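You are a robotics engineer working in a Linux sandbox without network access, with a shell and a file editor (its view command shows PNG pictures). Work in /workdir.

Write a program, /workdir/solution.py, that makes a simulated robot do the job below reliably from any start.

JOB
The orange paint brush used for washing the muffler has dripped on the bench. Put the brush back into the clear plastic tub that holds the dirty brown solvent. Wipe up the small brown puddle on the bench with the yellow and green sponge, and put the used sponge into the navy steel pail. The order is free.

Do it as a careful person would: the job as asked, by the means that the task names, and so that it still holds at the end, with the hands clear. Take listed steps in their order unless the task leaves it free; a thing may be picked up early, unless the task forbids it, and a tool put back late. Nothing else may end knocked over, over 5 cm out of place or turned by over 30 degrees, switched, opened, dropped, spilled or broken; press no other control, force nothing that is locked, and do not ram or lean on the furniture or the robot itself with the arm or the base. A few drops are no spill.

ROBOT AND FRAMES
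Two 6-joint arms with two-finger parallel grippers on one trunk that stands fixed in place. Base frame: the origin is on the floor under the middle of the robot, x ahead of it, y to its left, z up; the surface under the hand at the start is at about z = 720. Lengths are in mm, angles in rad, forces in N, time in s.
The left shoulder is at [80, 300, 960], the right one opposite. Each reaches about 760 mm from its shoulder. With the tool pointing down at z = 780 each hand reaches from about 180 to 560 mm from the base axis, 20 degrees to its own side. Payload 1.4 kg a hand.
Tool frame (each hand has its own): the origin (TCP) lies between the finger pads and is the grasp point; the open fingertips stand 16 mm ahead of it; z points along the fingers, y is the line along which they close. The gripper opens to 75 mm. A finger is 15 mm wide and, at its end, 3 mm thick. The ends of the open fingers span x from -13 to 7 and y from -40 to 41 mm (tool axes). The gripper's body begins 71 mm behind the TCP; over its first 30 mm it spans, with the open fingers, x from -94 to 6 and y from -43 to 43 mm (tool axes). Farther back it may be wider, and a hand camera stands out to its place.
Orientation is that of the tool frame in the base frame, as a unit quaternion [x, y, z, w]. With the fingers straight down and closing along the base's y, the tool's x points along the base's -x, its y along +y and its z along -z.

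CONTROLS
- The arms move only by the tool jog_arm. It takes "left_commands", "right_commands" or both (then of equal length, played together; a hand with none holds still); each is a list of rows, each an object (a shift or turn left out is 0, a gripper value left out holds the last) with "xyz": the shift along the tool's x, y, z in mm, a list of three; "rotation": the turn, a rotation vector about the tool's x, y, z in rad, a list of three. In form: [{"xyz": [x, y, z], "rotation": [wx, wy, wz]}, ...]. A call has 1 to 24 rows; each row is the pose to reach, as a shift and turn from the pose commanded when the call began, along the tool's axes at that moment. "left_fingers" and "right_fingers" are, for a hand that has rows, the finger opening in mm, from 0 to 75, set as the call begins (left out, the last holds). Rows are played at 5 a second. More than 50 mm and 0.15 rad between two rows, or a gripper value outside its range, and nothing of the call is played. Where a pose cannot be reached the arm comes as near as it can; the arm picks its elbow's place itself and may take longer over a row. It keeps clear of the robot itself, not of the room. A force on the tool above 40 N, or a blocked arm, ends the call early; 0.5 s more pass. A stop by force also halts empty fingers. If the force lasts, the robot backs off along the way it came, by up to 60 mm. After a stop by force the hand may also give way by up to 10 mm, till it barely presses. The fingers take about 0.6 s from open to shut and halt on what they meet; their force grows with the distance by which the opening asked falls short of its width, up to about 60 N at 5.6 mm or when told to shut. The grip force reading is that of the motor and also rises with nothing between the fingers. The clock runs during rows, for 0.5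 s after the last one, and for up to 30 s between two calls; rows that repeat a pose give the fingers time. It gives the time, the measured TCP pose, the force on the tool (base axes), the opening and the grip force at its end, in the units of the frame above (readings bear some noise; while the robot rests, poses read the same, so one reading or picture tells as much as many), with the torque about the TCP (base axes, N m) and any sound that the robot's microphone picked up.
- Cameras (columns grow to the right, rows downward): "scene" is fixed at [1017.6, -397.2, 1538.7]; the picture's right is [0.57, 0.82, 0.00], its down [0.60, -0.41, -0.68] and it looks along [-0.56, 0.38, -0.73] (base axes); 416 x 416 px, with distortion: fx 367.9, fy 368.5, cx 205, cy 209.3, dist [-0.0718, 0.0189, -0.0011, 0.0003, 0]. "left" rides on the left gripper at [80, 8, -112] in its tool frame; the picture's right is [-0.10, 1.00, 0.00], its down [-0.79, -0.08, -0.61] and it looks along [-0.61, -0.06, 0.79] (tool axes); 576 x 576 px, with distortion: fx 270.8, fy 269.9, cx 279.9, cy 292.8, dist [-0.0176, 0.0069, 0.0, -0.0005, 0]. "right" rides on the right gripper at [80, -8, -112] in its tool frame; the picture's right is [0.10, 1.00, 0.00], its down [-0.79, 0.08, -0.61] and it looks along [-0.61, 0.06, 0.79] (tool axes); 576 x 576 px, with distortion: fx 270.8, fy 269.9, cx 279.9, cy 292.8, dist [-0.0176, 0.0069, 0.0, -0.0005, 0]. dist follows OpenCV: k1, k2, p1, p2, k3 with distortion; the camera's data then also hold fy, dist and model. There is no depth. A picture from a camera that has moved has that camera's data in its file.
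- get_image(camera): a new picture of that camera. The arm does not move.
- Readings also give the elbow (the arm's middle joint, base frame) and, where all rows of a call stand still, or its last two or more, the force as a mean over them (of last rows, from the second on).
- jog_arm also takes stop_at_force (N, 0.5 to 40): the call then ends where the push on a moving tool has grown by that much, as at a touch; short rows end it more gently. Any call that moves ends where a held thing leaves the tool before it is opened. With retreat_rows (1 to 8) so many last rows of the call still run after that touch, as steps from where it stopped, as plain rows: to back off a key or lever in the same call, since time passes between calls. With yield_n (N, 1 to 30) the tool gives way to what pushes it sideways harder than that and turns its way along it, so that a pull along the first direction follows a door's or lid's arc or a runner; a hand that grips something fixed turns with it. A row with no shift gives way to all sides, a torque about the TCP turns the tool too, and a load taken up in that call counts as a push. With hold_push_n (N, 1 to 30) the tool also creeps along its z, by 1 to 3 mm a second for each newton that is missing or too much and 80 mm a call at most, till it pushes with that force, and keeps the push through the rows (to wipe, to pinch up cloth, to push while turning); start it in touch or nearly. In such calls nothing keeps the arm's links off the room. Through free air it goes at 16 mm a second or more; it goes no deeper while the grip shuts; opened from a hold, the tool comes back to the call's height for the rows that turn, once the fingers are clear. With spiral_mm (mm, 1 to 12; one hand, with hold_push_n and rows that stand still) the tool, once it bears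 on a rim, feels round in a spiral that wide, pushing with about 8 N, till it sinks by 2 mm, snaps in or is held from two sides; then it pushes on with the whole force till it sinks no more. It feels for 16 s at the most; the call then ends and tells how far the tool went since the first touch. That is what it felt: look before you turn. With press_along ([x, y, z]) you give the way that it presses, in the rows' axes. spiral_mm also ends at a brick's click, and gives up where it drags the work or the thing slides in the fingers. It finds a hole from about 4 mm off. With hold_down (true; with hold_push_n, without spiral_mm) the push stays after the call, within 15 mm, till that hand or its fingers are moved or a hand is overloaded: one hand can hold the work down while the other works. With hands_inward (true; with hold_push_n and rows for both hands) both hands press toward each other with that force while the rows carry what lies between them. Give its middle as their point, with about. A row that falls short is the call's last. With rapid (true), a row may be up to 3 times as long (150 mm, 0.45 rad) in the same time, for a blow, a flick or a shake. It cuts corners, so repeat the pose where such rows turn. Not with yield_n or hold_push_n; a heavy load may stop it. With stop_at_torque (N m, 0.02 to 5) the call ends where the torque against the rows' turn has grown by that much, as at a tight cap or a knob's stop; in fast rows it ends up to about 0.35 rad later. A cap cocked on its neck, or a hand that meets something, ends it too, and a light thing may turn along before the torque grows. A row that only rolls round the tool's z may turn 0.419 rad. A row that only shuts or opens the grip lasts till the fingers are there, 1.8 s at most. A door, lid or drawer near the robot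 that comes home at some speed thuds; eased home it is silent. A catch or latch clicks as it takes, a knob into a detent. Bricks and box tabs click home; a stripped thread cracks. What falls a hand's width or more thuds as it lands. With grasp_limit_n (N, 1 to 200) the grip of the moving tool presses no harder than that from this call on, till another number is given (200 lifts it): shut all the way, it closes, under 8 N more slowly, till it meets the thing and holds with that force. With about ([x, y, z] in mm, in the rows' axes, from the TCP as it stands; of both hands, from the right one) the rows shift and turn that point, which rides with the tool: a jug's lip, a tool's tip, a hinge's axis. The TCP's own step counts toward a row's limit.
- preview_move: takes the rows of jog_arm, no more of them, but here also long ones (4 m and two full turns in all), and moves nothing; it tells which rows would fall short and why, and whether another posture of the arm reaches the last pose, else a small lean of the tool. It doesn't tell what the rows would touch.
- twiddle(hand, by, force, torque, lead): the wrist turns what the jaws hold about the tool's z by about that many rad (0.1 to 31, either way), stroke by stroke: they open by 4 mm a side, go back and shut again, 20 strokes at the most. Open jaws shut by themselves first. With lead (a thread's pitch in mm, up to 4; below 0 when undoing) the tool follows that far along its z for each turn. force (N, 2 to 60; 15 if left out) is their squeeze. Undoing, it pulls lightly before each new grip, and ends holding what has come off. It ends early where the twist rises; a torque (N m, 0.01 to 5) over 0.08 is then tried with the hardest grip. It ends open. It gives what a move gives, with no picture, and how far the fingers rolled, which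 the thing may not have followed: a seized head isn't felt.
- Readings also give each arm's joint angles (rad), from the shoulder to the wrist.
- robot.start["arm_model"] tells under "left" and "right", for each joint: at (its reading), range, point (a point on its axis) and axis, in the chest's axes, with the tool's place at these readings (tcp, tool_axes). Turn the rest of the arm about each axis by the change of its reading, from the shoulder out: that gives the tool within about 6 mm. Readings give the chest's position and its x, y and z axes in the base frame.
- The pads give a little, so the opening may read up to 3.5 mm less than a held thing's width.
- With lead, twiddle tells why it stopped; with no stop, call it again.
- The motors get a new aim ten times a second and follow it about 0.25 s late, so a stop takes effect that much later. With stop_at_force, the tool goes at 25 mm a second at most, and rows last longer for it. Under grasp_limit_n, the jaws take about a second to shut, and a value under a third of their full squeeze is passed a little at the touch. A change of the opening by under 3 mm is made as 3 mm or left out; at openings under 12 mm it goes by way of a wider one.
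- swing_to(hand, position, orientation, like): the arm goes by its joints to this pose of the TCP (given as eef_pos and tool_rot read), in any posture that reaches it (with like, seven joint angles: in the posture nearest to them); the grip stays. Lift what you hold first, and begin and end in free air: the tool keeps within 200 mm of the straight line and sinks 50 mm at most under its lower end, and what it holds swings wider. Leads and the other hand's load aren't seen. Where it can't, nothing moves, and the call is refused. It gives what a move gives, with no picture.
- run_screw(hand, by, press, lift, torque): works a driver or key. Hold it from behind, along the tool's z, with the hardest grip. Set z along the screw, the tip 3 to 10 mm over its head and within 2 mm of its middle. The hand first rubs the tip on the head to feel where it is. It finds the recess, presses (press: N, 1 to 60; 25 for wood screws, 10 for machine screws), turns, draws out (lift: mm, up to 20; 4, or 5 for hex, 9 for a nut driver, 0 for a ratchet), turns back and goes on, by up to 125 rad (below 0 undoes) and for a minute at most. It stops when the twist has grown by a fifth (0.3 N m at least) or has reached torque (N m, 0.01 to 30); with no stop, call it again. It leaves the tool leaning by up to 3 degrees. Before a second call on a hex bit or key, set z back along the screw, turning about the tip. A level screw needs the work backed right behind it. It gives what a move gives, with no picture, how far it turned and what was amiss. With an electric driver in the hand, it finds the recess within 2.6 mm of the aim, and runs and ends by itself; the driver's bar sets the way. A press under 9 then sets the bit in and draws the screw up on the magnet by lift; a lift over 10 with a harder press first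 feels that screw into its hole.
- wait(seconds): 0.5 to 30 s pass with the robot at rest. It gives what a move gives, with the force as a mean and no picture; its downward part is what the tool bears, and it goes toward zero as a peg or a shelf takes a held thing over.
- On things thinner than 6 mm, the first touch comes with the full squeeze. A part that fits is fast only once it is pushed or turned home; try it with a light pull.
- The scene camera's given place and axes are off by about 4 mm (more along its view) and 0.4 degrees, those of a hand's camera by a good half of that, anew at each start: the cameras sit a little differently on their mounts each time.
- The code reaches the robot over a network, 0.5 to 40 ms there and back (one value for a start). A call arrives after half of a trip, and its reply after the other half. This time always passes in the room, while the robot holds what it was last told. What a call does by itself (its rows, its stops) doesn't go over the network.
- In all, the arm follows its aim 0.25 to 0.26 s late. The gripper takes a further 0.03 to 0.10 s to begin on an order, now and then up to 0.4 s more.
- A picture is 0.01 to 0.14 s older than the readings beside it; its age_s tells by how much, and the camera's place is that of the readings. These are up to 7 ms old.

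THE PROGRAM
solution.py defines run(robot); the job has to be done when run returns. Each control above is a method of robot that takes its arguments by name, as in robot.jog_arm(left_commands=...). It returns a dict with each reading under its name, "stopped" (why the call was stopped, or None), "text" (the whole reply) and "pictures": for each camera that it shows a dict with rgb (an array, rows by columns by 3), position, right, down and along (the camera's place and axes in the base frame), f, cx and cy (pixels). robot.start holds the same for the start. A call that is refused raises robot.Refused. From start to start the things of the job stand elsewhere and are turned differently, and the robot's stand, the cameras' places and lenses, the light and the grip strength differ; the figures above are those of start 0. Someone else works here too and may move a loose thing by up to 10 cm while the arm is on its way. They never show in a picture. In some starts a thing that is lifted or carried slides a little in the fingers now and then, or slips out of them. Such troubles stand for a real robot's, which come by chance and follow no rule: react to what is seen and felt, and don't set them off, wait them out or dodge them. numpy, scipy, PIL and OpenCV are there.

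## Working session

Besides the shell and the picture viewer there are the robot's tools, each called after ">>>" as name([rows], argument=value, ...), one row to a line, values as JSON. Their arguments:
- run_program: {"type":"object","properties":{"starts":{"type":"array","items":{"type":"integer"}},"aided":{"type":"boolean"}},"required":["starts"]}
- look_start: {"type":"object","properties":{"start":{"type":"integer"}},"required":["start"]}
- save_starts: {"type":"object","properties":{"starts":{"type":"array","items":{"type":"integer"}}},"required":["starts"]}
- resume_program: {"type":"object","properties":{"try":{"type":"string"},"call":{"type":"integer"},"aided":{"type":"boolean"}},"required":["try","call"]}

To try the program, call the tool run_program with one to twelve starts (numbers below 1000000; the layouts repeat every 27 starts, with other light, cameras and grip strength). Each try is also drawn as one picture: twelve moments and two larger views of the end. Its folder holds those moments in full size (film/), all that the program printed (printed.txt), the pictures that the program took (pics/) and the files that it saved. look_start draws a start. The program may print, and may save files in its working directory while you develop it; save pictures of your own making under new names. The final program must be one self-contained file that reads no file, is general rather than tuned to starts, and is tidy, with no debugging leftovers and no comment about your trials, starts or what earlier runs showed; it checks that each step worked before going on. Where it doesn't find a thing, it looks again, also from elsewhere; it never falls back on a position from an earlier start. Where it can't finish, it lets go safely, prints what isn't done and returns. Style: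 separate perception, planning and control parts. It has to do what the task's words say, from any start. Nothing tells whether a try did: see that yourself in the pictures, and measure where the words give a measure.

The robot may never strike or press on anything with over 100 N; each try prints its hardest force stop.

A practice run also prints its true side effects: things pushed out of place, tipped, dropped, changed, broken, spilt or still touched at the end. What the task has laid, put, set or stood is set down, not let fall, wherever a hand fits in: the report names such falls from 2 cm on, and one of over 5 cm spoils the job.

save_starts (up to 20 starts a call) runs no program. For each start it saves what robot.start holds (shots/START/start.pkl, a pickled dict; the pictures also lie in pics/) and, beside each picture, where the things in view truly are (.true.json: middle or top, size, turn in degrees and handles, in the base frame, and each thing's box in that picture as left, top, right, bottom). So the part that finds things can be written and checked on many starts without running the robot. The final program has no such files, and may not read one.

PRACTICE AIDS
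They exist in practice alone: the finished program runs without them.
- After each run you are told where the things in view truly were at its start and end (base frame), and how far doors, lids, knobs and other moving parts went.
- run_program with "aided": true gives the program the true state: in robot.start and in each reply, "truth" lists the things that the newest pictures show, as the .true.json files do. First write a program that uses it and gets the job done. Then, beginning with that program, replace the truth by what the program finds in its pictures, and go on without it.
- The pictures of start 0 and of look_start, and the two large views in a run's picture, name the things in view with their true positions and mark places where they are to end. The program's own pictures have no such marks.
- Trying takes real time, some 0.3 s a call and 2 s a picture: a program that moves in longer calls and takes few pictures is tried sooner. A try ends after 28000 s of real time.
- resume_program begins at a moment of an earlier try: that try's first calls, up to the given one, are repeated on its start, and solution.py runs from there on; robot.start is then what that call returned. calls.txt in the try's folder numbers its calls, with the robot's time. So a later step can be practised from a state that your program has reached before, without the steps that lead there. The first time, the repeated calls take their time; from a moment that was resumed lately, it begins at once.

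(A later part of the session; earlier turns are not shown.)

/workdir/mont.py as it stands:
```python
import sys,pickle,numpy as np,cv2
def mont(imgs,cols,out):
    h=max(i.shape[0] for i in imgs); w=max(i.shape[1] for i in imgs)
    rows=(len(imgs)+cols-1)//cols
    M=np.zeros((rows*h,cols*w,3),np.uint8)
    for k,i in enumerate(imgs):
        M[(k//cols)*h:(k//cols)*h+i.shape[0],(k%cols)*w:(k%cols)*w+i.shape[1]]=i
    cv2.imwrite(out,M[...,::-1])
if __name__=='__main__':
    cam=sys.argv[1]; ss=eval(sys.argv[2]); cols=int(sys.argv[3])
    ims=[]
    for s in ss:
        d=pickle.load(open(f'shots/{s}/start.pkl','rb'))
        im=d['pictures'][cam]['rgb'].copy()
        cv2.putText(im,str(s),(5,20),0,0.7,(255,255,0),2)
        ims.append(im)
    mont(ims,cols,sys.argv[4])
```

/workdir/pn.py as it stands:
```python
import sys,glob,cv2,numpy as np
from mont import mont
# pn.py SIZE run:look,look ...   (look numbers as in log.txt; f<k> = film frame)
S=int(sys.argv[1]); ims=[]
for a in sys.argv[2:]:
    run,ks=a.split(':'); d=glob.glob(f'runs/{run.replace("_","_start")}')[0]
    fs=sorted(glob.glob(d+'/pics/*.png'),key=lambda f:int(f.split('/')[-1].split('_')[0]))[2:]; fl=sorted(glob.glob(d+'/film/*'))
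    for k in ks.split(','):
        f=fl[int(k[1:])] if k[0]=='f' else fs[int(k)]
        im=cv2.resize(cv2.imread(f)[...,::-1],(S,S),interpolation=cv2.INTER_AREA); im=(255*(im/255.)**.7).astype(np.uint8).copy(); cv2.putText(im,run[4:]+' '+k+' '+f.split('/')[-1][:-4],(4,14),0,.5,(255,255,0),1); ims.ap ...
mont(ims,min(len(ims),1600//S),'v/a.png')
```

View /workdir/runs/031_start5421/film.png

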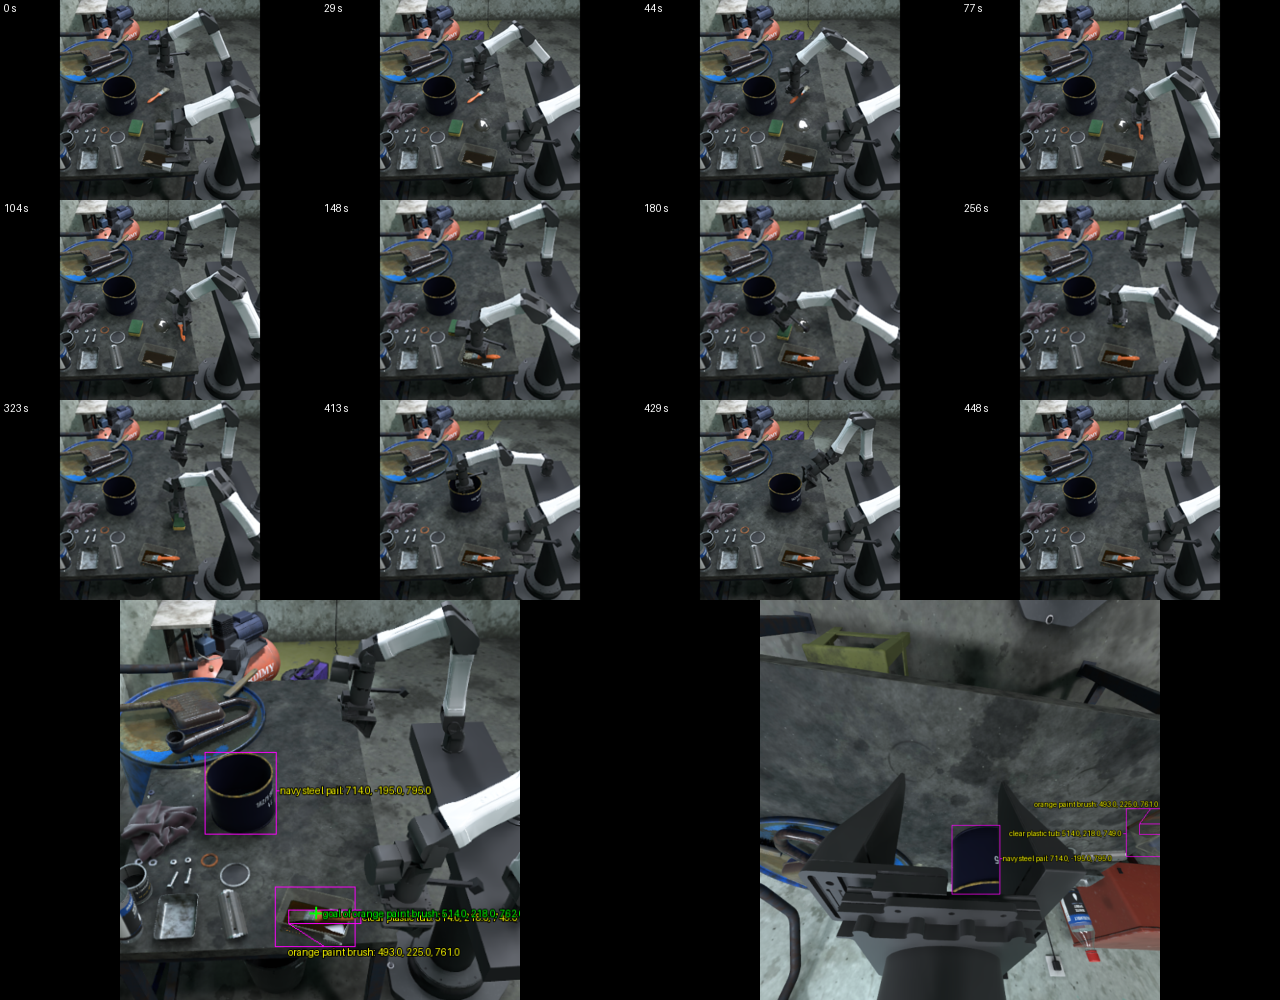

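```bash
cd /workdir; awk '/>> take brush t56/,/>> lean_brush/' runs/031_start5421/log.txt | cut -c1-260 | grep -vE 'travel>swing'
```

```text
>> take brush t56
  plan brush ('left', array([381.1,  17.4, 735. ]), 'lean 20', 'cost 2.0') 0.1s
    l t61.4 close_in>close_in>open_to>fingers n3 R2.6 pos [318.2 338.7 923.9] err [-0.2  1.1 -0.5] F [3.0, -0.4, 0.0] w 50.0 g 0.0  
  LOOK 16 left R1.4/2.0 brush [381.3  -8.5 726. ] y-90 a0.95 s1.00 e2.0 | sponge [620.1  -3.8 736. ] y76 a1.00 s0.35 e3.8
  LOOK 17 left R1.8/2.4 brush [380.9  -9.  726. ] y-90 a0.91 s1.00 e1.9
  = drift [ 0.6 -0.2]
    l t68.5 __enter__>lowered>follow>slide n4 R2.6 pos [382.   13.9 750.6] err [5.  0.3 5.5] F [1.3, 0.0, 1.6] w 50.0 g 0.0  
    l t69.8 __enter__>lowered>follow>slide n4 R2.2 pos [381.5  13.3 738. ] err [ 4.9  0.6 12.5] F [0.2, 2.2, 7.0] w 50.0 g 0.3  
    l t72.3 return_brush>g>take>fingers n3 R4.7 pos [379.4  11.8 737.8] err [ 2.7 -0.9 12.3] F [-1.6, 2.3, 7.6] w 16.1 g 26.7  
    l t74.5 __exit__>lowered>nudge>slide n7 R5.2 pos [374.2  15.9 768.8] err [0. 0. 0.] F [-0.1, 0.3, -0.5] w 0.0 g 4.4 stopped in row 7 (left hand): the held thing left the tool; the commanded pose is now the measured one 
<< take EXC Setback the left arm stopped: stopped in row 7 (left hand): the held thing left the tool; the commanded pose is now the measured one
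<< return_brush EXC Setback the left arm stopped: stopped in row 7 (left hand): the held thing left the tool; the commanded pose is now the measured one
    l t75.5 run>attempt>recover>fingers n3 R1.5 pos [374.2  15.9 768.8] err [ 0. -0. -0.] F [-0.6, 0.2, 0.3] w 0.0 g 3.8  
    l t77.0 attempt>recover>open_to>fingers n3 R2.0 pos [374.2  15.9 768.8] err [ 0. -0. -0.] F [-1.2, 1.2, 0.5] w 50.4 g 0.1  
>> return_brush t77
  LOOK 18 scene R1.3/1.5 pail [ 706.2 -209.2  720. ] y84 a0.99 s1.00 e6.1 | sponge [619.6  -4.8 736. ] y77 a0.99 s1.00 e5.6
  LOOK 19 right R2.0/2.9 brush [374.7  -1.  726. ] y-89 a0.98 s1.00 e2.2 | sponge [619.4  -4.4 736. ] y76 a0.99 s0.65 e3.6
>> take brush t84
  plan brush ('left', array([374.3,  21.3, 735. ]), 'lean 20', 'cost 2.0') 0.1s
  LOOK 20 left R1.8/2.5 brush [374.5  -3.5 726. ] y-89 a0.95 s1.00 e2.0 | sponge [619.7  -4.2 736. ] y76 a1.00 s0.35 e3.9
  LOOK 21 left R1.2/1.8 brush [374.4  -4.1 726. ] y-89 a0.92 s1.00 e1.9
  = drift [0.4 0.2]
    l t95.4 __enter__>lowered>follow>slide n4 R2.4 pos [373.8  17.7 750. ] err [ 4.1 -1.2  6.1] F [-0.3, 0.4, 1.2] w 50.4 g 0.1  
    l t96.7 __enter__>lowered>follow>slide n4 R2.0 pos [373.6  18.1 737.7] err [ 3.4 -1.6 12.9] F [-0.8, 0.5, 5.6] w 50.4 g 0.7  
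    l t99.2 return_brush>g>take>fingers n3 R3.7 pos [371.7  16.9 737.6] err [ 1.4 -2.7 12.7] F [-0.3, 0.5, 6.1] w 16.0 g 27.5  
    l t101.5 __exit__>lowered>nudge>slide n7 R4.5 pos [367.3  21.2 769.9] err [0. 0. 0.] F [-0.4, 0.2, 0.1] w 0.0 g 7.8 stopped in row 7 (left hand): the held thing left the tool; the commanded pose is now the measured one 
<< take EXC Setback the left arm stopped: stopped in row 7 (left hand): the held thing left the tool; the commanded pose is now the measured one
<< return_brush EXC Setback the left arm stopped: stopped in row 7 (left hand): the held thing left the tool; the commanded pose is now the measured one
    l t102.6 run>attempt>recover>fingers n3 R1.4 pos [367.2  21.3 770. ] err [-0.   0.1  0.1] F [0.2, -0.4, 0.8] w 0.0 g 7.5  
    l t104.1 attempt>recover>open_to>fingers n3 R1.8 pos [367.4  21.4 770. ] err [0.1 0.2 0.1] F [-1.3, 0.7, 0.0] w 49.8 g 0.0  
>> return_brush t104
  LOOK 22 scene R1.0/1.4 pail [ 705.5 -209.2  720. ] y85 a0.99 s1.00 e6.2 | sponge [619.3  -4.8 736. ] y76 a0.99 s1.00 e5.6
  LOOK 23 left R1.3/2.7 brush [367.4   5.3 726. ] y-87 a0.99 s1.00 e2.0 | sponge [619.9  -1.2 736. ] y76 a1.00 s0.67 e3.5
>> take brush t106
  plan brush ('left', array([366.2,  27.5, 735. ]), 'lean 20', 'cost 2.0') 0.1s
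  LOOK 24 left R1.2/2.4 brush [367.5   4.2 726. ] y-87 a0.95 s1.00 e1.9 | sponge [619.4  -4.4 736. ] y76 a1.00 s0.32 e4.5
  LOOK 25 left R1.6/2.6 brush [367.3   3.9 726. ] y-87 a0.92 s1.00 e1.8 | sponge [621.2  -6.6 736. ] y75 a0.97 s0.21 e8.9
  = drift [1.2 1.5]
    l t113.7 __enter__>lowered>follow>slide n5 R2.7 pos [368.   27.  748.5] err [ 2.5 -2.9  6.5] F [0.4, -1.1, 1.5] w 49.8 g 0.0  
    l t115.0 __enter__>lowered>follow>slide n4 R1.8 pos [367.8  27.7 737.4] err [ 2.9 -2.9 12.9] F [-2.0, 0.3, 6.1] w 49.8 g 0.3  
    l t117.5 return_brush>g>take>fingers n3 R3.7 pos [365.5  26.8 737. ] err [ 0.6 -3.8 12.6] F [-0.7, -0.2, 6.5] w 16.1 g 27.1  
    l t119.8 __exit__>lowered>nudge>slide n7 R4.7 pos [361.1  32.6 769.7] err [0. 0. 0.] F [-1.2, 0.0, 0.1] w 0.0 g 2.8 stopped in row 7 (left hand): the held thing left the tool; the commanded pose is now the measured one 
<< take EXC Setback the left arm stopped: stopped in row 7 (left hand): the held thing left the tool; the commanded pose is now the measured one
<< return_brush EXC Setback the left arm stopped: stopped in row 7 (left hand): the held thing left the tool; the commanded pose is now the measured one
    l t120.9 run>attempt>recover>fingers n3 R1.4 pos [361.2  32.6 769.8] err [ 0.1 -0.   0.1] F [0.3, 0.5, 0.7] w 0.0 g 2.1  
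    l t122.5 attempt>recover>open_to>fingers n3 R1.8 pos [361.   32.7 769.8] err [-0.1  0.1  0.1] F [-0.9, 1.6, -0.9] w 49.6 g 0.0  
>> return_brush t122
  LOOK 26 scene R1.1/1.2 pail [ 705.4 -209.6  720. ] y85 a0.99 s1.00 e6.2 | sponge [619.   -5.2 736. ] y76 a0.99 s1.00 e5.5
  LOOK 27 left R1.3/2.1 tub [507.4 213.1 720. ] y161 a1.00 s0.27 e4.8 | brush [361.   13.5 726. ] y-86 a0.99 s1.00 e2.0 | sponge [619.8  -1.6 736. ] y75 a1.00 s0.58 e3.8
>> take brush t125
  plan brush ('left', array([359.5,  35.8, 735. ]), 'lean 20', 'cost 2.0') 0.1s
  LOOK 28 left R1.2/2.0 brush [361.   12.3 726. ] y-86 a0.96 s1.00 e1.9 | sponge [619.1  -4.6 736. ] y76 a1.00 s0.36 e4.4
  LOOK 29 left R1.5/2.3 brush [360.8  12.2 726. ] y-86 a0.92 s1.00 e1.9 | sponge [619.3  -5.  736. ] y80 a0.94 s0.25 e7.1
  = drift [1.2 1.4]
    l t132.0 __enter__>lowered>follow>slide n5 R2.8 pos [361.5  34.7 748.8] err [ 2.7 -1.1  6. ] F [-1.1, -0.2, 2.1] w 49.6 g 0.1  
    l t133.3 __enter__>lowered>follow>slide n4 R1.7 pos [360.2  35.1 737. ] err [ 2.3 -1.8 11.9] F [-3.9, 2.9, 8.0] w 49.8 g 0.1  
    l t135.8 return_brush>g>take>fingers n3 R3.6 pos [358.8  34.  736.8] err [ 0.9 -2.9 11.8] F [-2.9, 1.2, 7.4] w 16.1 g 26.9  
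    l t137.7 __exit__>lowered>nudge>slide n7 R3.1 pos [353.3  39.2 769.8] err [-4.5  2.3 -7.3] F [-0.1, 1.0, -1.7] w 16.1 g 26.8  
  LOOK 30 left R1.7/2.4 
      held brush [-15.5   0.   17.4] pitch 20.7 load [354.4  18.8 758.6] truth {}
>> lean_brush t138
```

```bash
cd /workdir; awk '/>> take brush t24/,/>> lean_brush/' runs/031_start5423/log.txt | cut -c1-260 | grep -vE 'travel>swing'; grep -c "held thing left" runs/0[23]*/log.txt | grep -v ':0'
```

```text
>> take brush t24
  plan brush ('right', array([ 462. , -210.7,  737. ]), 'lean 0', 'cost 0.0') 0.0s
    r t27.3 close_in>close_in>open_to>fingers n3 R3.3 pos [381.8 -61.8 926.9] err [ 2.1 -2.1 -2.7] F [4.3, 1.8, 0.9] w 50.0 g 0.0  
  LOOK 7 right R1.9/2.5 brush [ 470.4 -194.2  726. ] y57 a0.99 s1.00 e1.9
  LOOK 8 right R1.2/1.7 brush [ 470.1 -193.9  726. ] y58 a0.94 s1.00 e1.8
  = drift [1.3 0.6]
    r t32.9 __enter__>lowered>follow>slide n4 R2.0 pos [ 462.4 -207.7  752.4] err [3.  0.5 6.2] F [0.3, -1.3, 2.1] w 50.0 g 0.0  
    r t34.2 __enter__>lowered>follow>slide n4 R1.6 pos [ 462.5 -207.8  737.8] err [ 3.2  0.4 11. ] F [-0.8, -0.2, 5.2] w 50.0 g 0.1  
    r t36.8 return_brush>g>take>fingers n3 R3.4 pos [ 459.9 -206.2  737.6] err [ 0.6  2.  10.8] F [2.1, 1.3, 4.8] w 15.7 g 26.0  
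    r t39.4 __exit__>lowered>nudge>slide n7 R4.6 pos [ 454.1 -208.   770.4] err [0. 0. 0.] F [-0.5, 0.7, 0.0] w 0.0 g 6.8 stopped in row 7 (right hand): the held thing left the tool; the commanded pose is now the measured one 
<< take EXC Setback the right arm stopped: stopped in row 7 (right hand): the held thing left the tool; the commanded pose is now the measured one
<< return_brush EXC Setback the right arm stopped: stopped in row 7 (right hand): the held thing left the tool; the commanded pose is now the measured one
    r t40.5 run>attempt>recover>fingers n3 R1.2 pos [ 454.  -208.   770.5] err [-0.1 -0.   0.1] F [0.6, -0.2, 0.4] w 0.0 g 7.3  
    r t42.1 attempt>recover>open_to>fingers n3 R1.7 pos [ 454.1 -208.3  770.5] err [ 0.  -0.3  0.1] F [0.1, -0.2, -0.6] w 50.0 g 0.1  
>> return_brush t42
  LOOK 9 scene R1.8/1.9 pail [ 762.6 -252.   720. ] y13 a1.00 s1.00 e4.3 | sponge [671.1  10.7 736. ] y99 a0.93 s1.00 e5.5
  LOOK 10 right R1.5/2.1 pail [ 760.6 -251.   720. ] y13 a0.98 s0.33 e4.7 | brush [ 458.9 -200.1  726. ] y56 a0.99 s1.00 e2.0
>> take brush t44
  plan brush ('right', array([ 449.5, -214.2,  737. ]), 'lean 0', 'cost 0.0') 0.0s
  LOOK 11 right R1.8/2.3 brush [ 458.7 -199.4  726. ] y57 a0.98 s1.00 e2.0
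  LOOK 12 right R1.2/1.8 brush [ 458.3 -199.1  726. ] y57 a0.96 s1.00 e1.7
  = drift [0.5 1. ]
    r t50.8 __enter__>lowered>follow>slide n4 R2.2 pos [ 448.  -213.5  753.9] err [ 3.7 -1.4  6.6] F [-0.1, -0.4, 1.6] w 50.0 g 0.1  
    r t52.1 __enter__>lowered>follow>slide n4 R1.6 pos [ 447.  -212.4  737.3] err [ 1.3 -1.5 10.9] F [-3.0, -1.6, 5.4] w 50.0 g 0.0  
    r t54.6 return_brush>g>take>fingers n3 R3.6 pos [ 445.2 -210.4  737. ] err [-0.5  0.5 10.6] F [-3.2, -0.8, 4.6] w 16.1 g 27.1  
    r t56.5 __exit__>lowered>nudge>slide n7 R4.1 pos [ 440.8 -212.9  771.3] err [-5.  -2.  -7.4] F [0.9, 0.1, -3.2] w 16.1 g 27.4  
  LOOK 13 right R1.5/2.1 
      held brush [-17.7  -0.   10.9] pitch -0.2 load [ 450.  -197.9  760. ] truth {}
>> lay t56
  LOOK 14 right R1.6/2.4 sponge [675.8  10.8 736. ] y101 a0.94 s0.60 e4.0
      held brush [-17.7  -0.   10.9] pitch -0.2 load [440.4 -29.8 761.2] truth {}
    r t62.2 __enter__>lowered>follow>slide n4 R3.3 pos [438.  -45.4 754.8] err [2.6 2.2 6.1] F [0.1, -0.4, 1.2] w 16.1 g 27.1  
    r t63.6 __enter__>lowered>follow>slide n4 R2.5 pos [435.9 -47.4 738.8] err [ 3.1  1.9 12. ] F [0.5, 0.6, 4.0] w 16.1 g 27.1  
    r t65.3 lay>let_go>open_to>fingers n3 R2.8 pos [439.7 -47.7 739.8] err [ 6.9  1.6 13. ] F [-0.6, -1.1, 0.2] w 50.0 g 0.1  
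    r t67.3 __exit__>lowered>nudge>slide n7 R4.1 pos [430.  -53.2 768.8] err [-2.8 -3.9 -9.9] F [-4.1, -2.6, -0.9] w 50.0 g 0.1  
    r t68.7 g>lay>rise>slide n4 R2.2 pos [430.1 -53.2 814.1] err [-2.7 -3.9 -9.6] F [-2.9, -2.7, -3.1] w 50.0 g 0.0  
  LOOK 15 right R1.6/2.3 brush [440.4 -32.5 726. ] y73 a0.98 s1.00 e1.9 | sponge [674.4   9.6 736. ] y100 a0.99 s0.76 e3.4
<< return_brush False
>> return_brush t69
>> take brush t69
  plan brush ('left', array([435. , -50.1, 736.7]), 'lean 5', 'cost 0.5') 0.3s
    l t74.1 close_in>close_in>open_to>fingers n3 R2.3 pos [321.8 339.5 923.6] err [ 1.7 -1.7 -1.4] F [-0.9, 0.4, -0.3] w 50.0 g 0.1  
  LOOK 16 left R2.2/2.9 brush [440.7 -32.4 726. ] y73 a0.98 s1.00 e1.9 | sponge [673.9   8.3 736. ] y100 a0.99 s0.83 e3.7
  LOOK 17 left R1.4/2.1 brush [440.6 -32.4 726. ] y73 a0.95 s1.00 e1.7 | sponge [675.2   8.7 736. ] y100 a0.92 s0.82 e4.5
  = drift [ 0.6 -0.6]
    l t81.8 __enter__>lowered>follow>slide n4 R2.3 pos [435.  -50.3 751.9] err [ 2.3 -3.8  4. ] F [0.6, -0.4, 1.6] w 50.0 g 0.0  
    l t83.1 __enter__>lowered>follow>slide n4 R1.9 pos [436.9 -49.9 737.6] err [ 3.5 -3.1  8.9] F [-1.1, 1.5, 3.3] w 50.0 g 0.2  
    l t85.6 return_brush>g>take>fingers n3 R4.6 pos [436.6 -50.3 737.4] err [ 3.2 -3.6  8.8] F [-6.9, 5.5, 4.0] w 15.7 g 27.6  
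    l t88.0 __exit__>lowered>nudge>slide n7 R3.9 pos [431.3 -45.1 763.6] err [0. 0. 0.] F [-2.6, 2.2, 1.0] w 0.0 g 11.0 stopped in row 7 (left hand): the held thing left the tool; the commanded pose is now the measured one 
<< take EXC Setback the left arm stopped: stopped in row 7 (left hand): the held thing left the tool; the commanded pose is now the measured one
<< return_brush EXC Setback the left arm stopped: stopped in row 7 (left hand): the held thing left the tool; the commanded pose is now the measured one
    l t89.2 run>attempt>recover>fingers n3 R1.4 pos [430.7 -44.8 763.7] err [-0.6  0.3  0.1] F [-1.0, 0.4, -0.6] w 0.0 g 11.5  
    l t90.7 attempt>recover>open_to>fingers n3 R3.1 pos [431.3 -45.7 766.8] err [ 0.  -0.6  3.2] F [-3.9, 3.3, 0.1] w 50.0 g 0.1  
>> return_brush t91
  LOOK 18 scene R1.3/1.6 pail [ 761.3 -251.5  720. ] y16 a1.00 s1.00 e4.3 | tub [483.9 210.3 720. ] y29 a0.88 s1.00 e8.6 | sponge [670.5  11.2 736. ] y101 a0.90 s1.00 e5.5
  LOOK 19 right R1.6/2.5 tub [485.3 203.8 720. ] y19 a0.98 s0.36 e6.9 | brush [429.  -30.7 726. ] y67 a0.99 s1.00 e2.1
>> take brush t98
  plan brush ('left', array([421.2, -48.8, 736.2]), 'lean 10', 'cost 1.0') 0.1s
  LOOK 20 left R1.8/2.5 brush [429.1 -29.8 726. ] y67 a0.99 s1.00 e1.9 | sponge [673.6   8.1 736. ] y100 a0.97 s0.74 e4.4
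  LOOK 21 left R1.3/2.2 brush [428.7 -29.6 726. ] y67 a0.98 s1.00 e1.8 | sponge [675.5   8.6 736. ] y102 a0.79 s0.69 e5.4
  = drift [1.3 0.4]
    l t109.9 __enter__>lowered>follow>slide n5 R2.5 pos [420.7 -47.3 751.5] err [-0.4 -1.3  8.2] F [-2.3, 2.5, -0.6] w 50.0 g 0.0  
    l t111.2 __enter__>lowered>follow>slide n4 R1.8 pos [422.5 -48.8 737.7] err [-0.1 -2.8 13.5] F [-5.1, 4.9, 3.0] w 50.0 g 0.6  
    l t113.8 return_brush>g>take>fingers n3 R4.9 pos [421.9 -49.2 737.6] err [-0.7 -3.1 13.4] F [0.9, -1.6, 3.4] w 15.7 g 26.6  
    l t115.7 __exit__>lowered>nudge>slide n7 R3.1 pos [417.7 -44.5 769. ] err [-4.9  1.5 -8.8] F [-0.1, -0.3, -2.2] w 15.7 g 27.6  
  LOOK 22 left R1.6/2.7 
      held brush [-19.4   0.   15. ] pitch 9.3 load [425.5 -24.9 757.1] truth {}
>> lean_brush t116
runs/020_start139/log.txt:3
runs/020_start158/log.txt:9
runs/021_start148/log.txt:3
runs/021_start151/log.txt:3
runs/023_start2001/log.txt:6
runs/023_start3002/log.txt:3
runs/023_start500004/log.txt:3
runs/025_start2718/log.txt:3
runs/031_start5401/log.txt:3
runs/031_start5421/log.txt:9
runs/031_start5423/log.txt:6
```

```bash
cd /workdir; python3 pn.py 400 031_5401:f11 031_5404:f11 031_5405:f11 031_5410:f11 031_5414:f11 031_5421:f11 031_5423:f11; cp v/a.png v/b.png; cat dev/vrem.py; for s in 5401 5404 5405 5410 5414 5421 5423; do cat runs/031_start$s/printed.txt | cut -c1-150; done
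```

```text
exec(open('/workdir/dev/runviews.py').read())
rows=[]
def col(b,c): 
    im=cv2.applyColorMap(np.clip((b+.05)/.35*255,0,255).astype(np.uint8),cv2.COLORMAP_TURBO); im[c==0]=0; return cv2.resize(im,(225,225),interpolation=cv2.INTER_NEAREST)
for run in sys.argv[1:]:
    V=run_views(run); T=survey_things(V); P=puddle_of(V); sh=Sheet.around(P.mean(0),90.,2.)
    b,c=brown_stain(V[:9],sh,list(T.values())); place=np.zeros(b.shape,bool); place[tuple(np.clip(np.round(sh.to_cells(P)).astype(int),0,len(b)-1).T[::-1])]=1
    print(run,'before',np.percentile(b[place],[5,50,95])); row=[col(b,c)]
    for L,n in checks(run)[:6]:
        a,c=brown_stain([V[i] for i in L],sh,[T['tub'],T['pail']]); print('   ',L,n,'after',np.percentile(a[place&(c>0)],[5,50,95,100]).round(3)); row.append(col(a,c))
    while len(row)<7: row.append(row[0]*0)
    cv2.putText(row[0],run,(3,14),0,.5,(255,255,255),1); rows.append(np.hstack(row))
cv2.imwrite('/workdir/v/a.png',np.vstack(rows))
t378 real1022 pics102 ['the left arm stopped: stopped in row 6 (left hand): the held thing lef']
t351 real893 pics54 
t293 real755 pics61 
t414 real1166 pics69 
t313 real862 pics61 
t448 real1168 pics70 ['the left arm stopped: stopped in row 7 (left hand): the held thing lef', 'the left arm stopped: stopped in row 7 (left hand): t
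t382 real931 pics59 ['the right arm stopped: stopped in row 7 (right hand): the held thing l', 'the left arm stopped: stopped in row 7 (left hand): th
```

View /workdir/v/b.png

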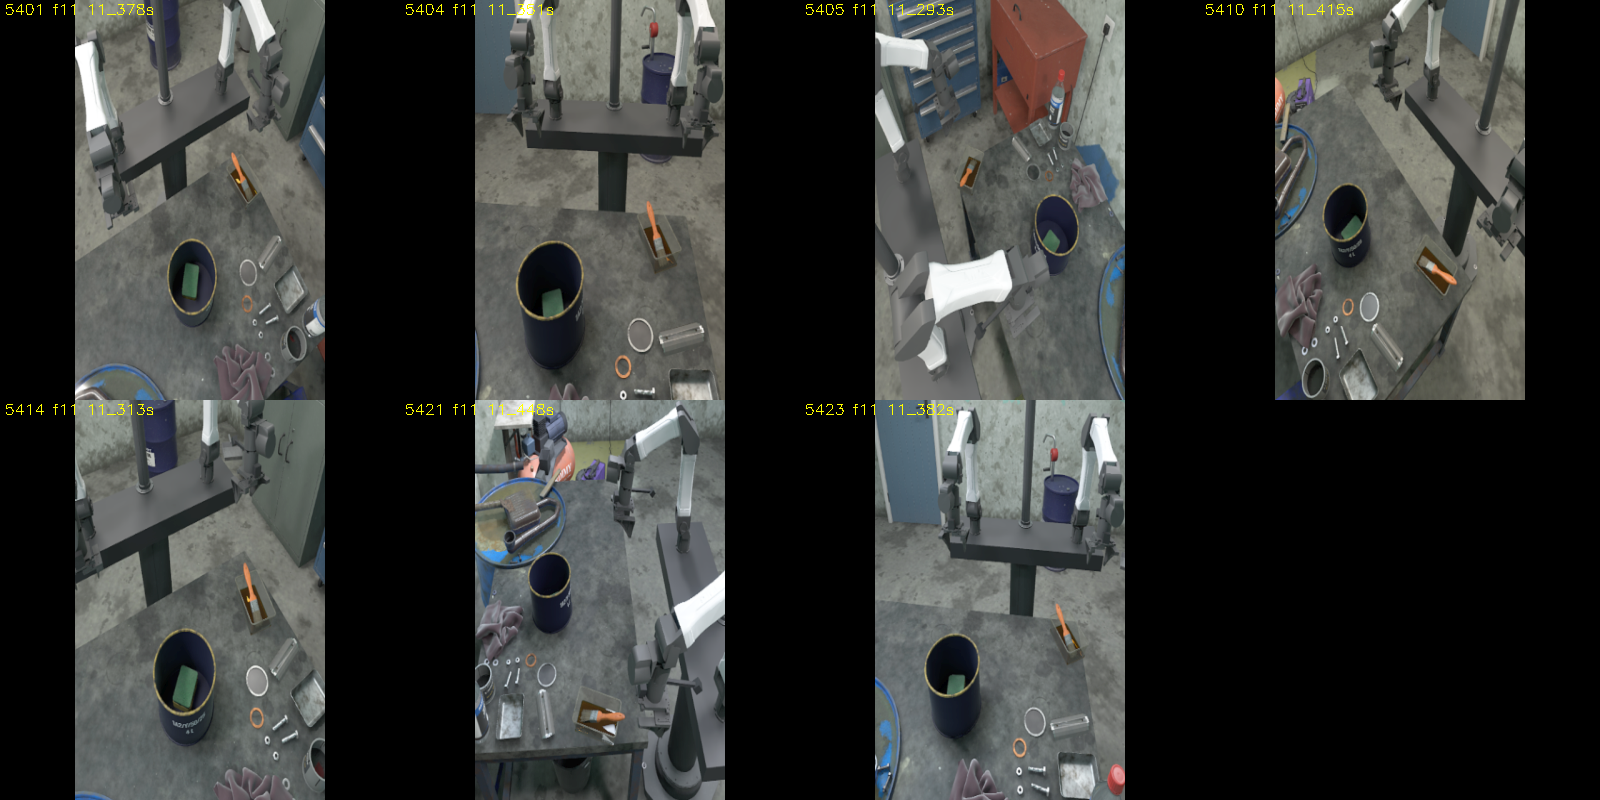

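```bash
cd /workdir; (OMP_NUM_THREADS=1 timeout 100 python3 dev/fake.py 166 166 -v > fk/166.txt 2>&1 &) ; OMP_NUM_THREADS=1 timeout 130 python3 dev/fake.py 64 64 -v > fk/64.txt 2>&1; head -40 fk/166.txt; echo; head -50 fk/64.txt; cat dev/scenes.py
```

```text
>> take brush
   at brush right [ 467. -196.] cost 0.0
   held right [-16.   0.   5.] 0 spare 122
>> lay
   now brush [461. -32.] -73
>> take brush
   at brush left [464. -33.] cost 1.5
   held left [-20.   0.  16.] 15 spare 42
>> lean_brush
   at tub left [502. 201.] cost 0.0
>> drag_sponge
MOVED sponge [684.  75.] [683. 139.]
   Setback there is no way to work on the sponge

>> take brush
   at brush right [ 471. -212.] cost 0.0
   held right [-17.   0.   6.] 0 spare 88
>> lay
   now brush [453. -62.] -78
>> take brush
   at brush left [451. -61.] cost 1.5
   held left [-16.   0.  10.] 15 spare 33
>> lean_brush
MOVED tub [487. 197.] [548. 194.]
   at tub left [552. 195.] cost 0.0
>> drag_sponge
   at sponge left [669. 198.] cost 0.0
   now sponge [666. 238.] 83
>> drag_sponge
   at sponge left [663. 239.] cost 0.0
   now sponge [664. 196.] 87
>> drag_sponge
   at sponge left [661. 195.] cost 0.0
   now sponge [667. 234.] 85
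>> drag_sponge
   at sponge left [666. 233.] cost 0.0
   now sponge [668. 205.] 83
>> drag_sponge
import sys; sys.path.insert(0,'/workdir/dev'); from data import *; exec(load('abcde'))
np.set_printoptions(precision=0,suppress=True,linewidth=200)
import os
def scene_of(s):
    f=f'/workdir/dev/sc{s}.pkl'
    if not os.path.exists(f):
        V,D=views(s,globals())
        class C: pass
        C.views=[V[i] for i in D['cal']]; C.pairs=D['pairs']
        W=[v for v in V if v.tag in('scene','homeL','homeR','l0','l1','l2','r0','r1','r2')]
        T={n:min([f for f in [find_on_bench(n,v) for v in W] if f],key=lambda f:f.error) for n in MODELS}
        B=BenchOutline(C); pickle.dump(({n:t.frame for n,t in T.items()},B.sides,find_puddle(W,list(T.values()),B)),open(f,'wb'))
    T,sides,pud=pickle.load(open(f,'rb')); S=Scene(); S.things={n:Sighting(MODELS[n][0],t) for n,t in T.items()}
    S.bench=BenchOutline.__new__(BenchOutline); S.bench.sides=sides; S.puddle=pud; return S

def after_brush(S):
    B=S.things['brush']; g=brush_grasp('left',S); held=g.held
    if g.hand!='left' or plan_tub('left',held,S) is None:
        t=plan_resting(g.hand,g.held,S,lambda f:cost_of(brush_for_tub('left',Sighting(B.model,f),S))<=2); held=brush_for_tub('left',Sighting(B.model,t@g.held.frame),S).held
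    m=plan_tub('left',held,S); S.things['brush']=Sighting(B.model,m.tool@held.frame); return S
```

```bash
cd /workdir; cat src/a_geometry.py src/d_shapes.py
```

```text
"""Put the brush into the solvent tub, wipe up the puddle, put the sponge into the pail.

Lengths are in mm and angles in rad. Poses are 4 x 4 matrices in the base frame.
The parts are: geometry, perception, planning, control and the job itself.
"""
import contextlib
import copy
import functools
import heapq
import itertools
import math

import cv2
import numpy as np
from scipy.spatial import ConvexHull
from scipy.spatial.transform import Rotation

# ======================================================================================
# Geometry: poses, the arm's kinematics and the sizes of the things
# ======================================================================================

BENCH = 720.0
HANDS = ("left", "right")
SIDE = {"left": 1.0, "right": -1.0}
UP, LEVEL = np.array([0.0, 0.0, 1.0]), np.array([1.0, 1.0, 0.0])

UPPER_ARM, FOREARM, WRIST_LINK, ELBOW_KINK = 264.0, 252.2, 73.9, 0.24
WRIST_TO_TCP = np.array([44.0, 0.0, 166.5])
JOINT_LOW = np.array([-1.4, -1.0, 0.30, -1.536, -1.536, -2.059])
JOINT_HIGH = np.array([1.4, 2.059, 2.90, 1.536, 1.536, 2.059])
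FINGERTIP = 16.0
FULL_OPENING = 75.0

SPONGE_SIZE = np.array([90.0, 60.0, 32.0])
BRUSH_SIZE = np.array([187.0, 28.0, 12.0])
TUB_SIZE = np.array([169.0, 106.0, 58.0])
SOLVENT_LEVEL = 14.0
PAIL_RADIUS, PAIL_HEIGHT, PAIL_FLOOR = 95.0, 150.0, 4.0
RIM_BEAD, RIM_OVERHANG = 3.2, 8.0


def turn(axis, angle):
    """The rotation matrix about the axis "x", "y" or "z"."""
    c, s = math.cos(angle), math.sin(angle)
    if axis == "x":
        return np.array([[1, 0, 0], [0, c, -s], [0, s, c]])
    if axis == "y":
        return np.array([[c, 0, s], [0, 1, 0], [-s, 0, c]])
    return np.array([[c, -s, 0], [s, c, 0], [0, 0, 1]])


def pose(position=(0, 0, 0), axes=None):
    result = np.eye(4)
    result[:3, 3] = position
    if axes is not None:
        result[:3, :3] = axes
    return result


def flat_pose(x, y, yaw, z=BENCH):
    return pose((x, y, z), turn("z", yaw))


def yaw_of(frame):
    return math.atan2(frame[1, 0], frame[0, 0])


def inverse(frame):
    return pose(-frame[:3, :3].T @ frame[:3, 3], frame[:3, :3].T)


def apply(frame, points):
    return np.asarray(points, float) @ frame[:3, :3].T + frame[:3, 3]


def shifted(frame, shift):
    return pose(frame[:3, 3] + shift, frame[:3, :3])


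def twist(vector):
    """The pose for a shift and a rotation vector."""
    return pose(vector[:3], Rotation.from_rotvec(vector[3:]).as_matrix())


def difference(a, b):
    """The shift and rotation vector that lead from pose a to pose b, in the axes of a."""
    step = inverse(a) @ b
    return np.r_[step[:3, 3], cv2.Rodrigues(step[:3, :3])[0].ravel()]


def between(a, b, share):
    return a @ twist(difference(a, b) * share)


def downward(yaw=0.0, lean=0.0, side_lean=0.0):
    """Tool axes with the fingers down, the hand camera facing along yaw, leaning forward."""
    return turn("z", yaw) @ turn("x", side_lean) @ turn("y", math.pi - lean)


def arm_base(hand):
    return np.array([60.0, 300.0 * SIDE[hand], 960.0])


def opposite(hand):
    return HANDS[1 - HANDS.index(hand)]


def nearer_hand(point):
    return "left" if point[1] > 0 else "right"


def bearing(hand, point):
    base = arm_base(hand)
    return math.atan2(point[1] - base[1], point[0] - base[0])


def arm_chain(hand, joints):
    """The shoulder, elbow, forearm end, wrist centre, wrist motor and the tool's pose."""
    yaw, lift, elbow, pitch, swing, roll = joints
    plane = turn("z", yaw)
    angles = np.array([lift, lift + elbow - ELBOW_KINK, lift + elbow + pitch])
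    links = np.c_[np.sin(angles), np.zeros(3), np.cos(angles)] * [[UPPER_ARM], [FOREARM], [WRIST_LINK]]
    places = arm_base(hand) + np.cumsum(np.vstack([[20.0, 0, 0], links]), axis=0) @ plane.T
    wrist = plane @ turn("y", angles[2])
    axes = wrist @ turn("x", -swing) @ turn("z", roll)
    return np.vstack([places, places[3] - 68.0 * wrist[:, 0]]), pose(places[3] + axes @ WRIST_TO_TCP, axes)


def tool_pose(hand, joints):
    return arm_chain(hand, joints)[1]


def solve_joints(hand, tool):
    """The joint angles for a tool pose, and how far the pose lies beyond the straight arm."""
    wrist = tool[:3, 3] - tool[:3, :3] @ WRIST_TO_TCP - arm_base(hand)
    yaw = math.atan2(wrist[1], wrist[0])
    axes = turn("z", -yaw) @ tool[:3, :3]
    swing = math.asin(min(1.0, max(-1.0, axes[1, 2])))
    slope = math.atan2(axes[0, 2], axes[2, 2]) % (2 * math.pi)
    out = math.hypot(wrist[0], wrist[1]) - 20.0 - WRIST_LINK * math.sin(slope)
    up = wrist[2] - WRIST_LINK * math.cos(slope)
    cosine = (out * out + up * up - UPPER_ARM ** 2 - FOREARM ** 2) / (2 * UPPER_ARM * FOREARM)
    bend = math.acos(min(1.0, max(-1.0, cosine)))
    lift = math.atan2(out, up) - math.atan2(FOREARM * math.sin(bend), UPPER_ARM + FOREARM * math.cos(bend))
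    rest = (turn("y", slope) @ turn("x", -swing)).T @ axes
    joints = np.array([yaw, lift, bend + ELBOW_KINK, slope - lift - bend - ELBOW_KINK, swing, yaw_of(rest)])
    return joints, math.hypot(out, up) - UPPER_ARM - FOREARM


def reach(hand, tool, margin=0.07, spare=7.0):
    """The joint angles for a tool pose, or None unless it lies well within the arm's range."""
    joints, beyond = solve_joints(hand, tool)
    if beyond > -spare or np.any(joints < JOINT_LOW + margin) or np.any(joints > JOINT_HIGH - margin):
        return None
    return joints


def box_corners(low, high):
    return np.array(list(itertools.product(*zip(low, high))), float)


def finger_corners(side, opening):
    """The corners of one wedge-shaped finger in the tool's axes: four at its tip, four at its root."""
    tip = [(x, side * (opening / 2 + y), FINGERTIP) for x in (-13.0, 7.0) for y in (0.0, 3.0)]
    root = [(x, side * (opening / 2 + y), -62.0) for x in (-90.0, 7.0) for y in (0.0, 28.0)]
    return np.array(tip + root)


# ======================================================================================
# Planning: the shapes of the hand and of the things, and routes clear of them
# ======================================================================================

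SAG = 10.0


def box_balls(low, high, spacing=15.0):
    """Points all over a box, as balls (x, y, z, radius) without radius."""
    counts = np.ceil((np.array(high) - low) / spacing).astype(int) + 1
    points = np.array(list(itertools.product(*map(np.linspace, low, high, counts))))
    return np.c_[points, np.zeros(len(points))]


def rod_balls(start, end, radius, count):
    shares = np.linspace(0, 1, count)[:, None]
    return np.append(start, radius) * (1 - shares) + np.append(end, radius) * shares


def moved(frame, balls):
    return np.column_stack([apply(frame, balls[:, :3]), balls[:, 3]])


@functools.lru_cache(maxsize=None)
def finger_balls(opening):
    edges = []
    for side in (1, -1):
        corners = finger_corners(side, opening)
        tips, roots = (np.vstack([end, (end[:2] + end[2:]) / 2]) for end in (corners[:4], corners[4:]))
        edges += [rod_balls(tip, root, 0.0, 9) for tip, root in zip(tips, roots)]
    return np.vstack(edges)


@functools.lru_cache(maxsize=None)
def palm_balls(hand):
    """The gripper's body with its camera on a stalk."""
    return np.vstack([box_balls((-94, -46, -101), (6, 46, -66), 20.0),
                      rod_balls((-44, 0, -100), (-44, 0, -190), 31.0, 6),
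                      rod_balls((-10, 0, -114), (70, 8 * SIDE[hand], -114), 7.0, 10),
                      [(82, 8 * SIDE[hand], -114, 17.0)]])


class HandShape:
    """A hand's fingers, its body and what it holds, as balls in the tool's axes."""

    def __init__(self, hand, opening, held=None):
        self.hand, self.fingers, self.body = hand, finger_balls(round(opening)), palm_balls(hand)
        self.load = np.zeros((0, 4))
        if held is not None:
            self.load = moved(held.frame, box_balls(-held.size / 2, held.size / 2, 20.0))

    def limbs(self, joints):
        """The balls of the hand's body and of the arm, in the base frame."""
        places, tool = arm_chain(self.hand, joints)
        return np.vstack([moved(tool, self.body), rod_balls(places[1], places[2], 40.0, 8),
                          rod_balls(places[2], places[3], 38.0, 3), np.append(places[4], 42.0)])

    def tips(self, tool):
        return moved(tool, np.vstack([self.fingers, self.load]))

    def whole(self, joints):
        return np.vstack([self.limbs(joints), self.tips(tool_pose(self.hand, joints))])

    def room(self, tool, obstacles, spare=7.0):
        """The clearance at a pose, where fingers and load may touch the bench; negative if it is out of reach."""
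        joints = reach(self.hand, tool, spare=spare)
        if joints is None:
            return -math.inf
        return min(clearance(self.limbs(joints), obstacles + [Floor()]) - 4.0, clearance(self.tips(tool), obstacles))


def rectangle_distance(offsets, halves):
    """The signed distance of points from a box about the origin, in any number of dimensions."""
    beyond = np.abs(offsets) - halves
    return np.linalg.norm(np.maximum(beyond, 0), axis=1) + np.minimum(beyond.max(axis=1), 0)


class Obstacle:
    """Something with a signed distance; berth is the clearance that routes like to keep from it."""

    berth = 25.0


class Floor(Obstacle):
    """The bench top."""

    berth = 40.0

    @staticmethod
    def distance(points):
        return points[:, 2] - BENCH


class Block(Obstacle):
    def __init__(self, middle, size):
        self.into, self.halves = inverse(middle), np.array(size) / 2

    def distance(self, points):
        return rectangle_distance(apply(self.into, points), self.halves)


class Drum(Obstacle):
    """The pail taken as solid, or with hollow, its wall alone."""

    berth = 35.0

    def __init__(self, frame, hollow=False):
        self.middle = frame[:2, 3]
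        self.radius, self.half = (PAIL_RADIUS - 1.0, RIM_BEAD) if hollow else (0.0, PAIL_RADIUS + 2.0)

    def beside(self, points):
        return np.abs(np.linalg.norm(points[:, :2] - self.middle, axis=1) - self.radius) - self.half

    def distance(self, points):
        beside, above = self.beside(points), points[:, 2] - BENCH - PAIL_HEIGHT
        return np.hypot(np.maximum(beside, 0), np.maximum(above, 0)) + np.minimum(np.maximum(beside, above), 0)

    def headroom(self, balls, margin):
        """How far balls can sink straight down before one comes within the margin of the rim."""
        depth = (balls[:, 3] + margin) ** 2 - np.maximum(self.beside(balls), 0) ** 2
        over = depth > 0
        return float(np.min(balls[over, 2] - BENCH - PAIL_HEIGHT - np.sqrt(depth[over]), initial=math.inf))


class Basin(Obstacle):
    """The tub's sloping wall."""

    def __init__(self, frame):
        self.into = inverse(frame)

    def distance(self, points):
        local = apply(self.into, points)
        inset = 3.0 + 6.0 * np.clip(1 - local[:, 2] / TUB_SIZE[2], 0, 1)
        across = rectangle_distance(local[:, :2], TUB_SIZE[:2] / 2) + inset
        return rectangle_distance(np.column_stack([across, local[:, 2]]), (3.0, TUB_SIZE[2]))


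class Cluster(Obstacle):
    """Balls, such as those of the other arm."""

    def __init__(self, balls):
        self.balls = balls[balls[:, 3] > 10.0] + (0, 0, 0, 25.0)

    def distance(self, points):
        return (np.linalg.norm(points[:, None] - self.balls[:, :3], axis=2) - self.balls[:, 3]).min(axis=1)


CHEST = Block(pose((0.0, 0.0, 870.0)), (220.0, 800.0, 100.0))


def clearances(balls, obstacles):
    return np.array([np.min(thing.distance(balls[:, :3]) - balls[:, 3], initial=math.inf) for thing in obstacles])


def clearance(balls, obstacles):
    return float(np.min(clearances(balls, obstacles), initial=math.inf))


def joint_steps(start, goal, step=0.05):
    return np.linspace(start, goal, int(np.max(np.abs(goal - start) / (1, 1, 1, 1.5, 1.5, 3)) / step) + 2)


def plan_route(shape, start, goal, obstacles):
    """Joint waypoints from start to goal that keep the arm clear, or None."""
    def room(joints):
        return clearances(shape.whole(joints) - (0.0, 0.0, SAG, 0.0), obstacles)

    def free(chain, needed):
        steps = [joints for a, b in zip(chain, chain[1:]) for joints in joint_steps(a, b)[1:]]
        return all(np.all(room(joints) >= needed) for joints in steps[::-1])

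    def raised(joints, lift, fold):
        return np.clip(joints + (0, -lift, fold, 0, 0, 0), JOINT_LOW + 0.1, JOINT_HIGH - 0.1)

    ends = np.minimum(room(start), room(goal))
    for share in (1.0, 0.5):
        needed = np.minimum(share * np.array([thing.berth for thing in obstacles]), ends - 4.0)
        if free([start, goal], needed):
            return [goal]
        for lift, fold in itertools.product((0.1, 0.2, 0.32, 0.45, 0.65, 0.9), (0.0, 0.25, -0.25, 0.5)):
            first, middle, last = (raised(joints, lift, fold) for joints in (start, (start + goal) / 2, goal))
            for stops in ([middle], [first], [last], [first, last]):
                if free([start] + stops + [goal], needed):
                    return stops + [goal]
    return None


def split_route(shape, start, route, pail):
    """The route in stages: short ones where the hand draws near to the pail below its rim."""
    chain = [start] + route
    stages, gone, last = [[]], 0.0, shape.whole(start)
    for joints in (joints for a, b in zip(chain, chain[1:]) for joints in joint_steps(a, b, 0.03)[1:]):
        balls = shape.whole(joints)
        gone += float(np.linalg.norm(balls - last, axis=1).max())
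        last = balls
        low = balls[balls[:, 2] - balls[:, 3] < BENCH + PAIL_HEIGHT + 10.0]
        if pail is not None and gone > 60.0 and np.any(Drum(pail.frame).beside(low) - low[:, 3] < 100.0):
            stages.append([])
            gone = 0.0
        stages[-1].append(joints)
    return [stage for stage in stages if stage]
```

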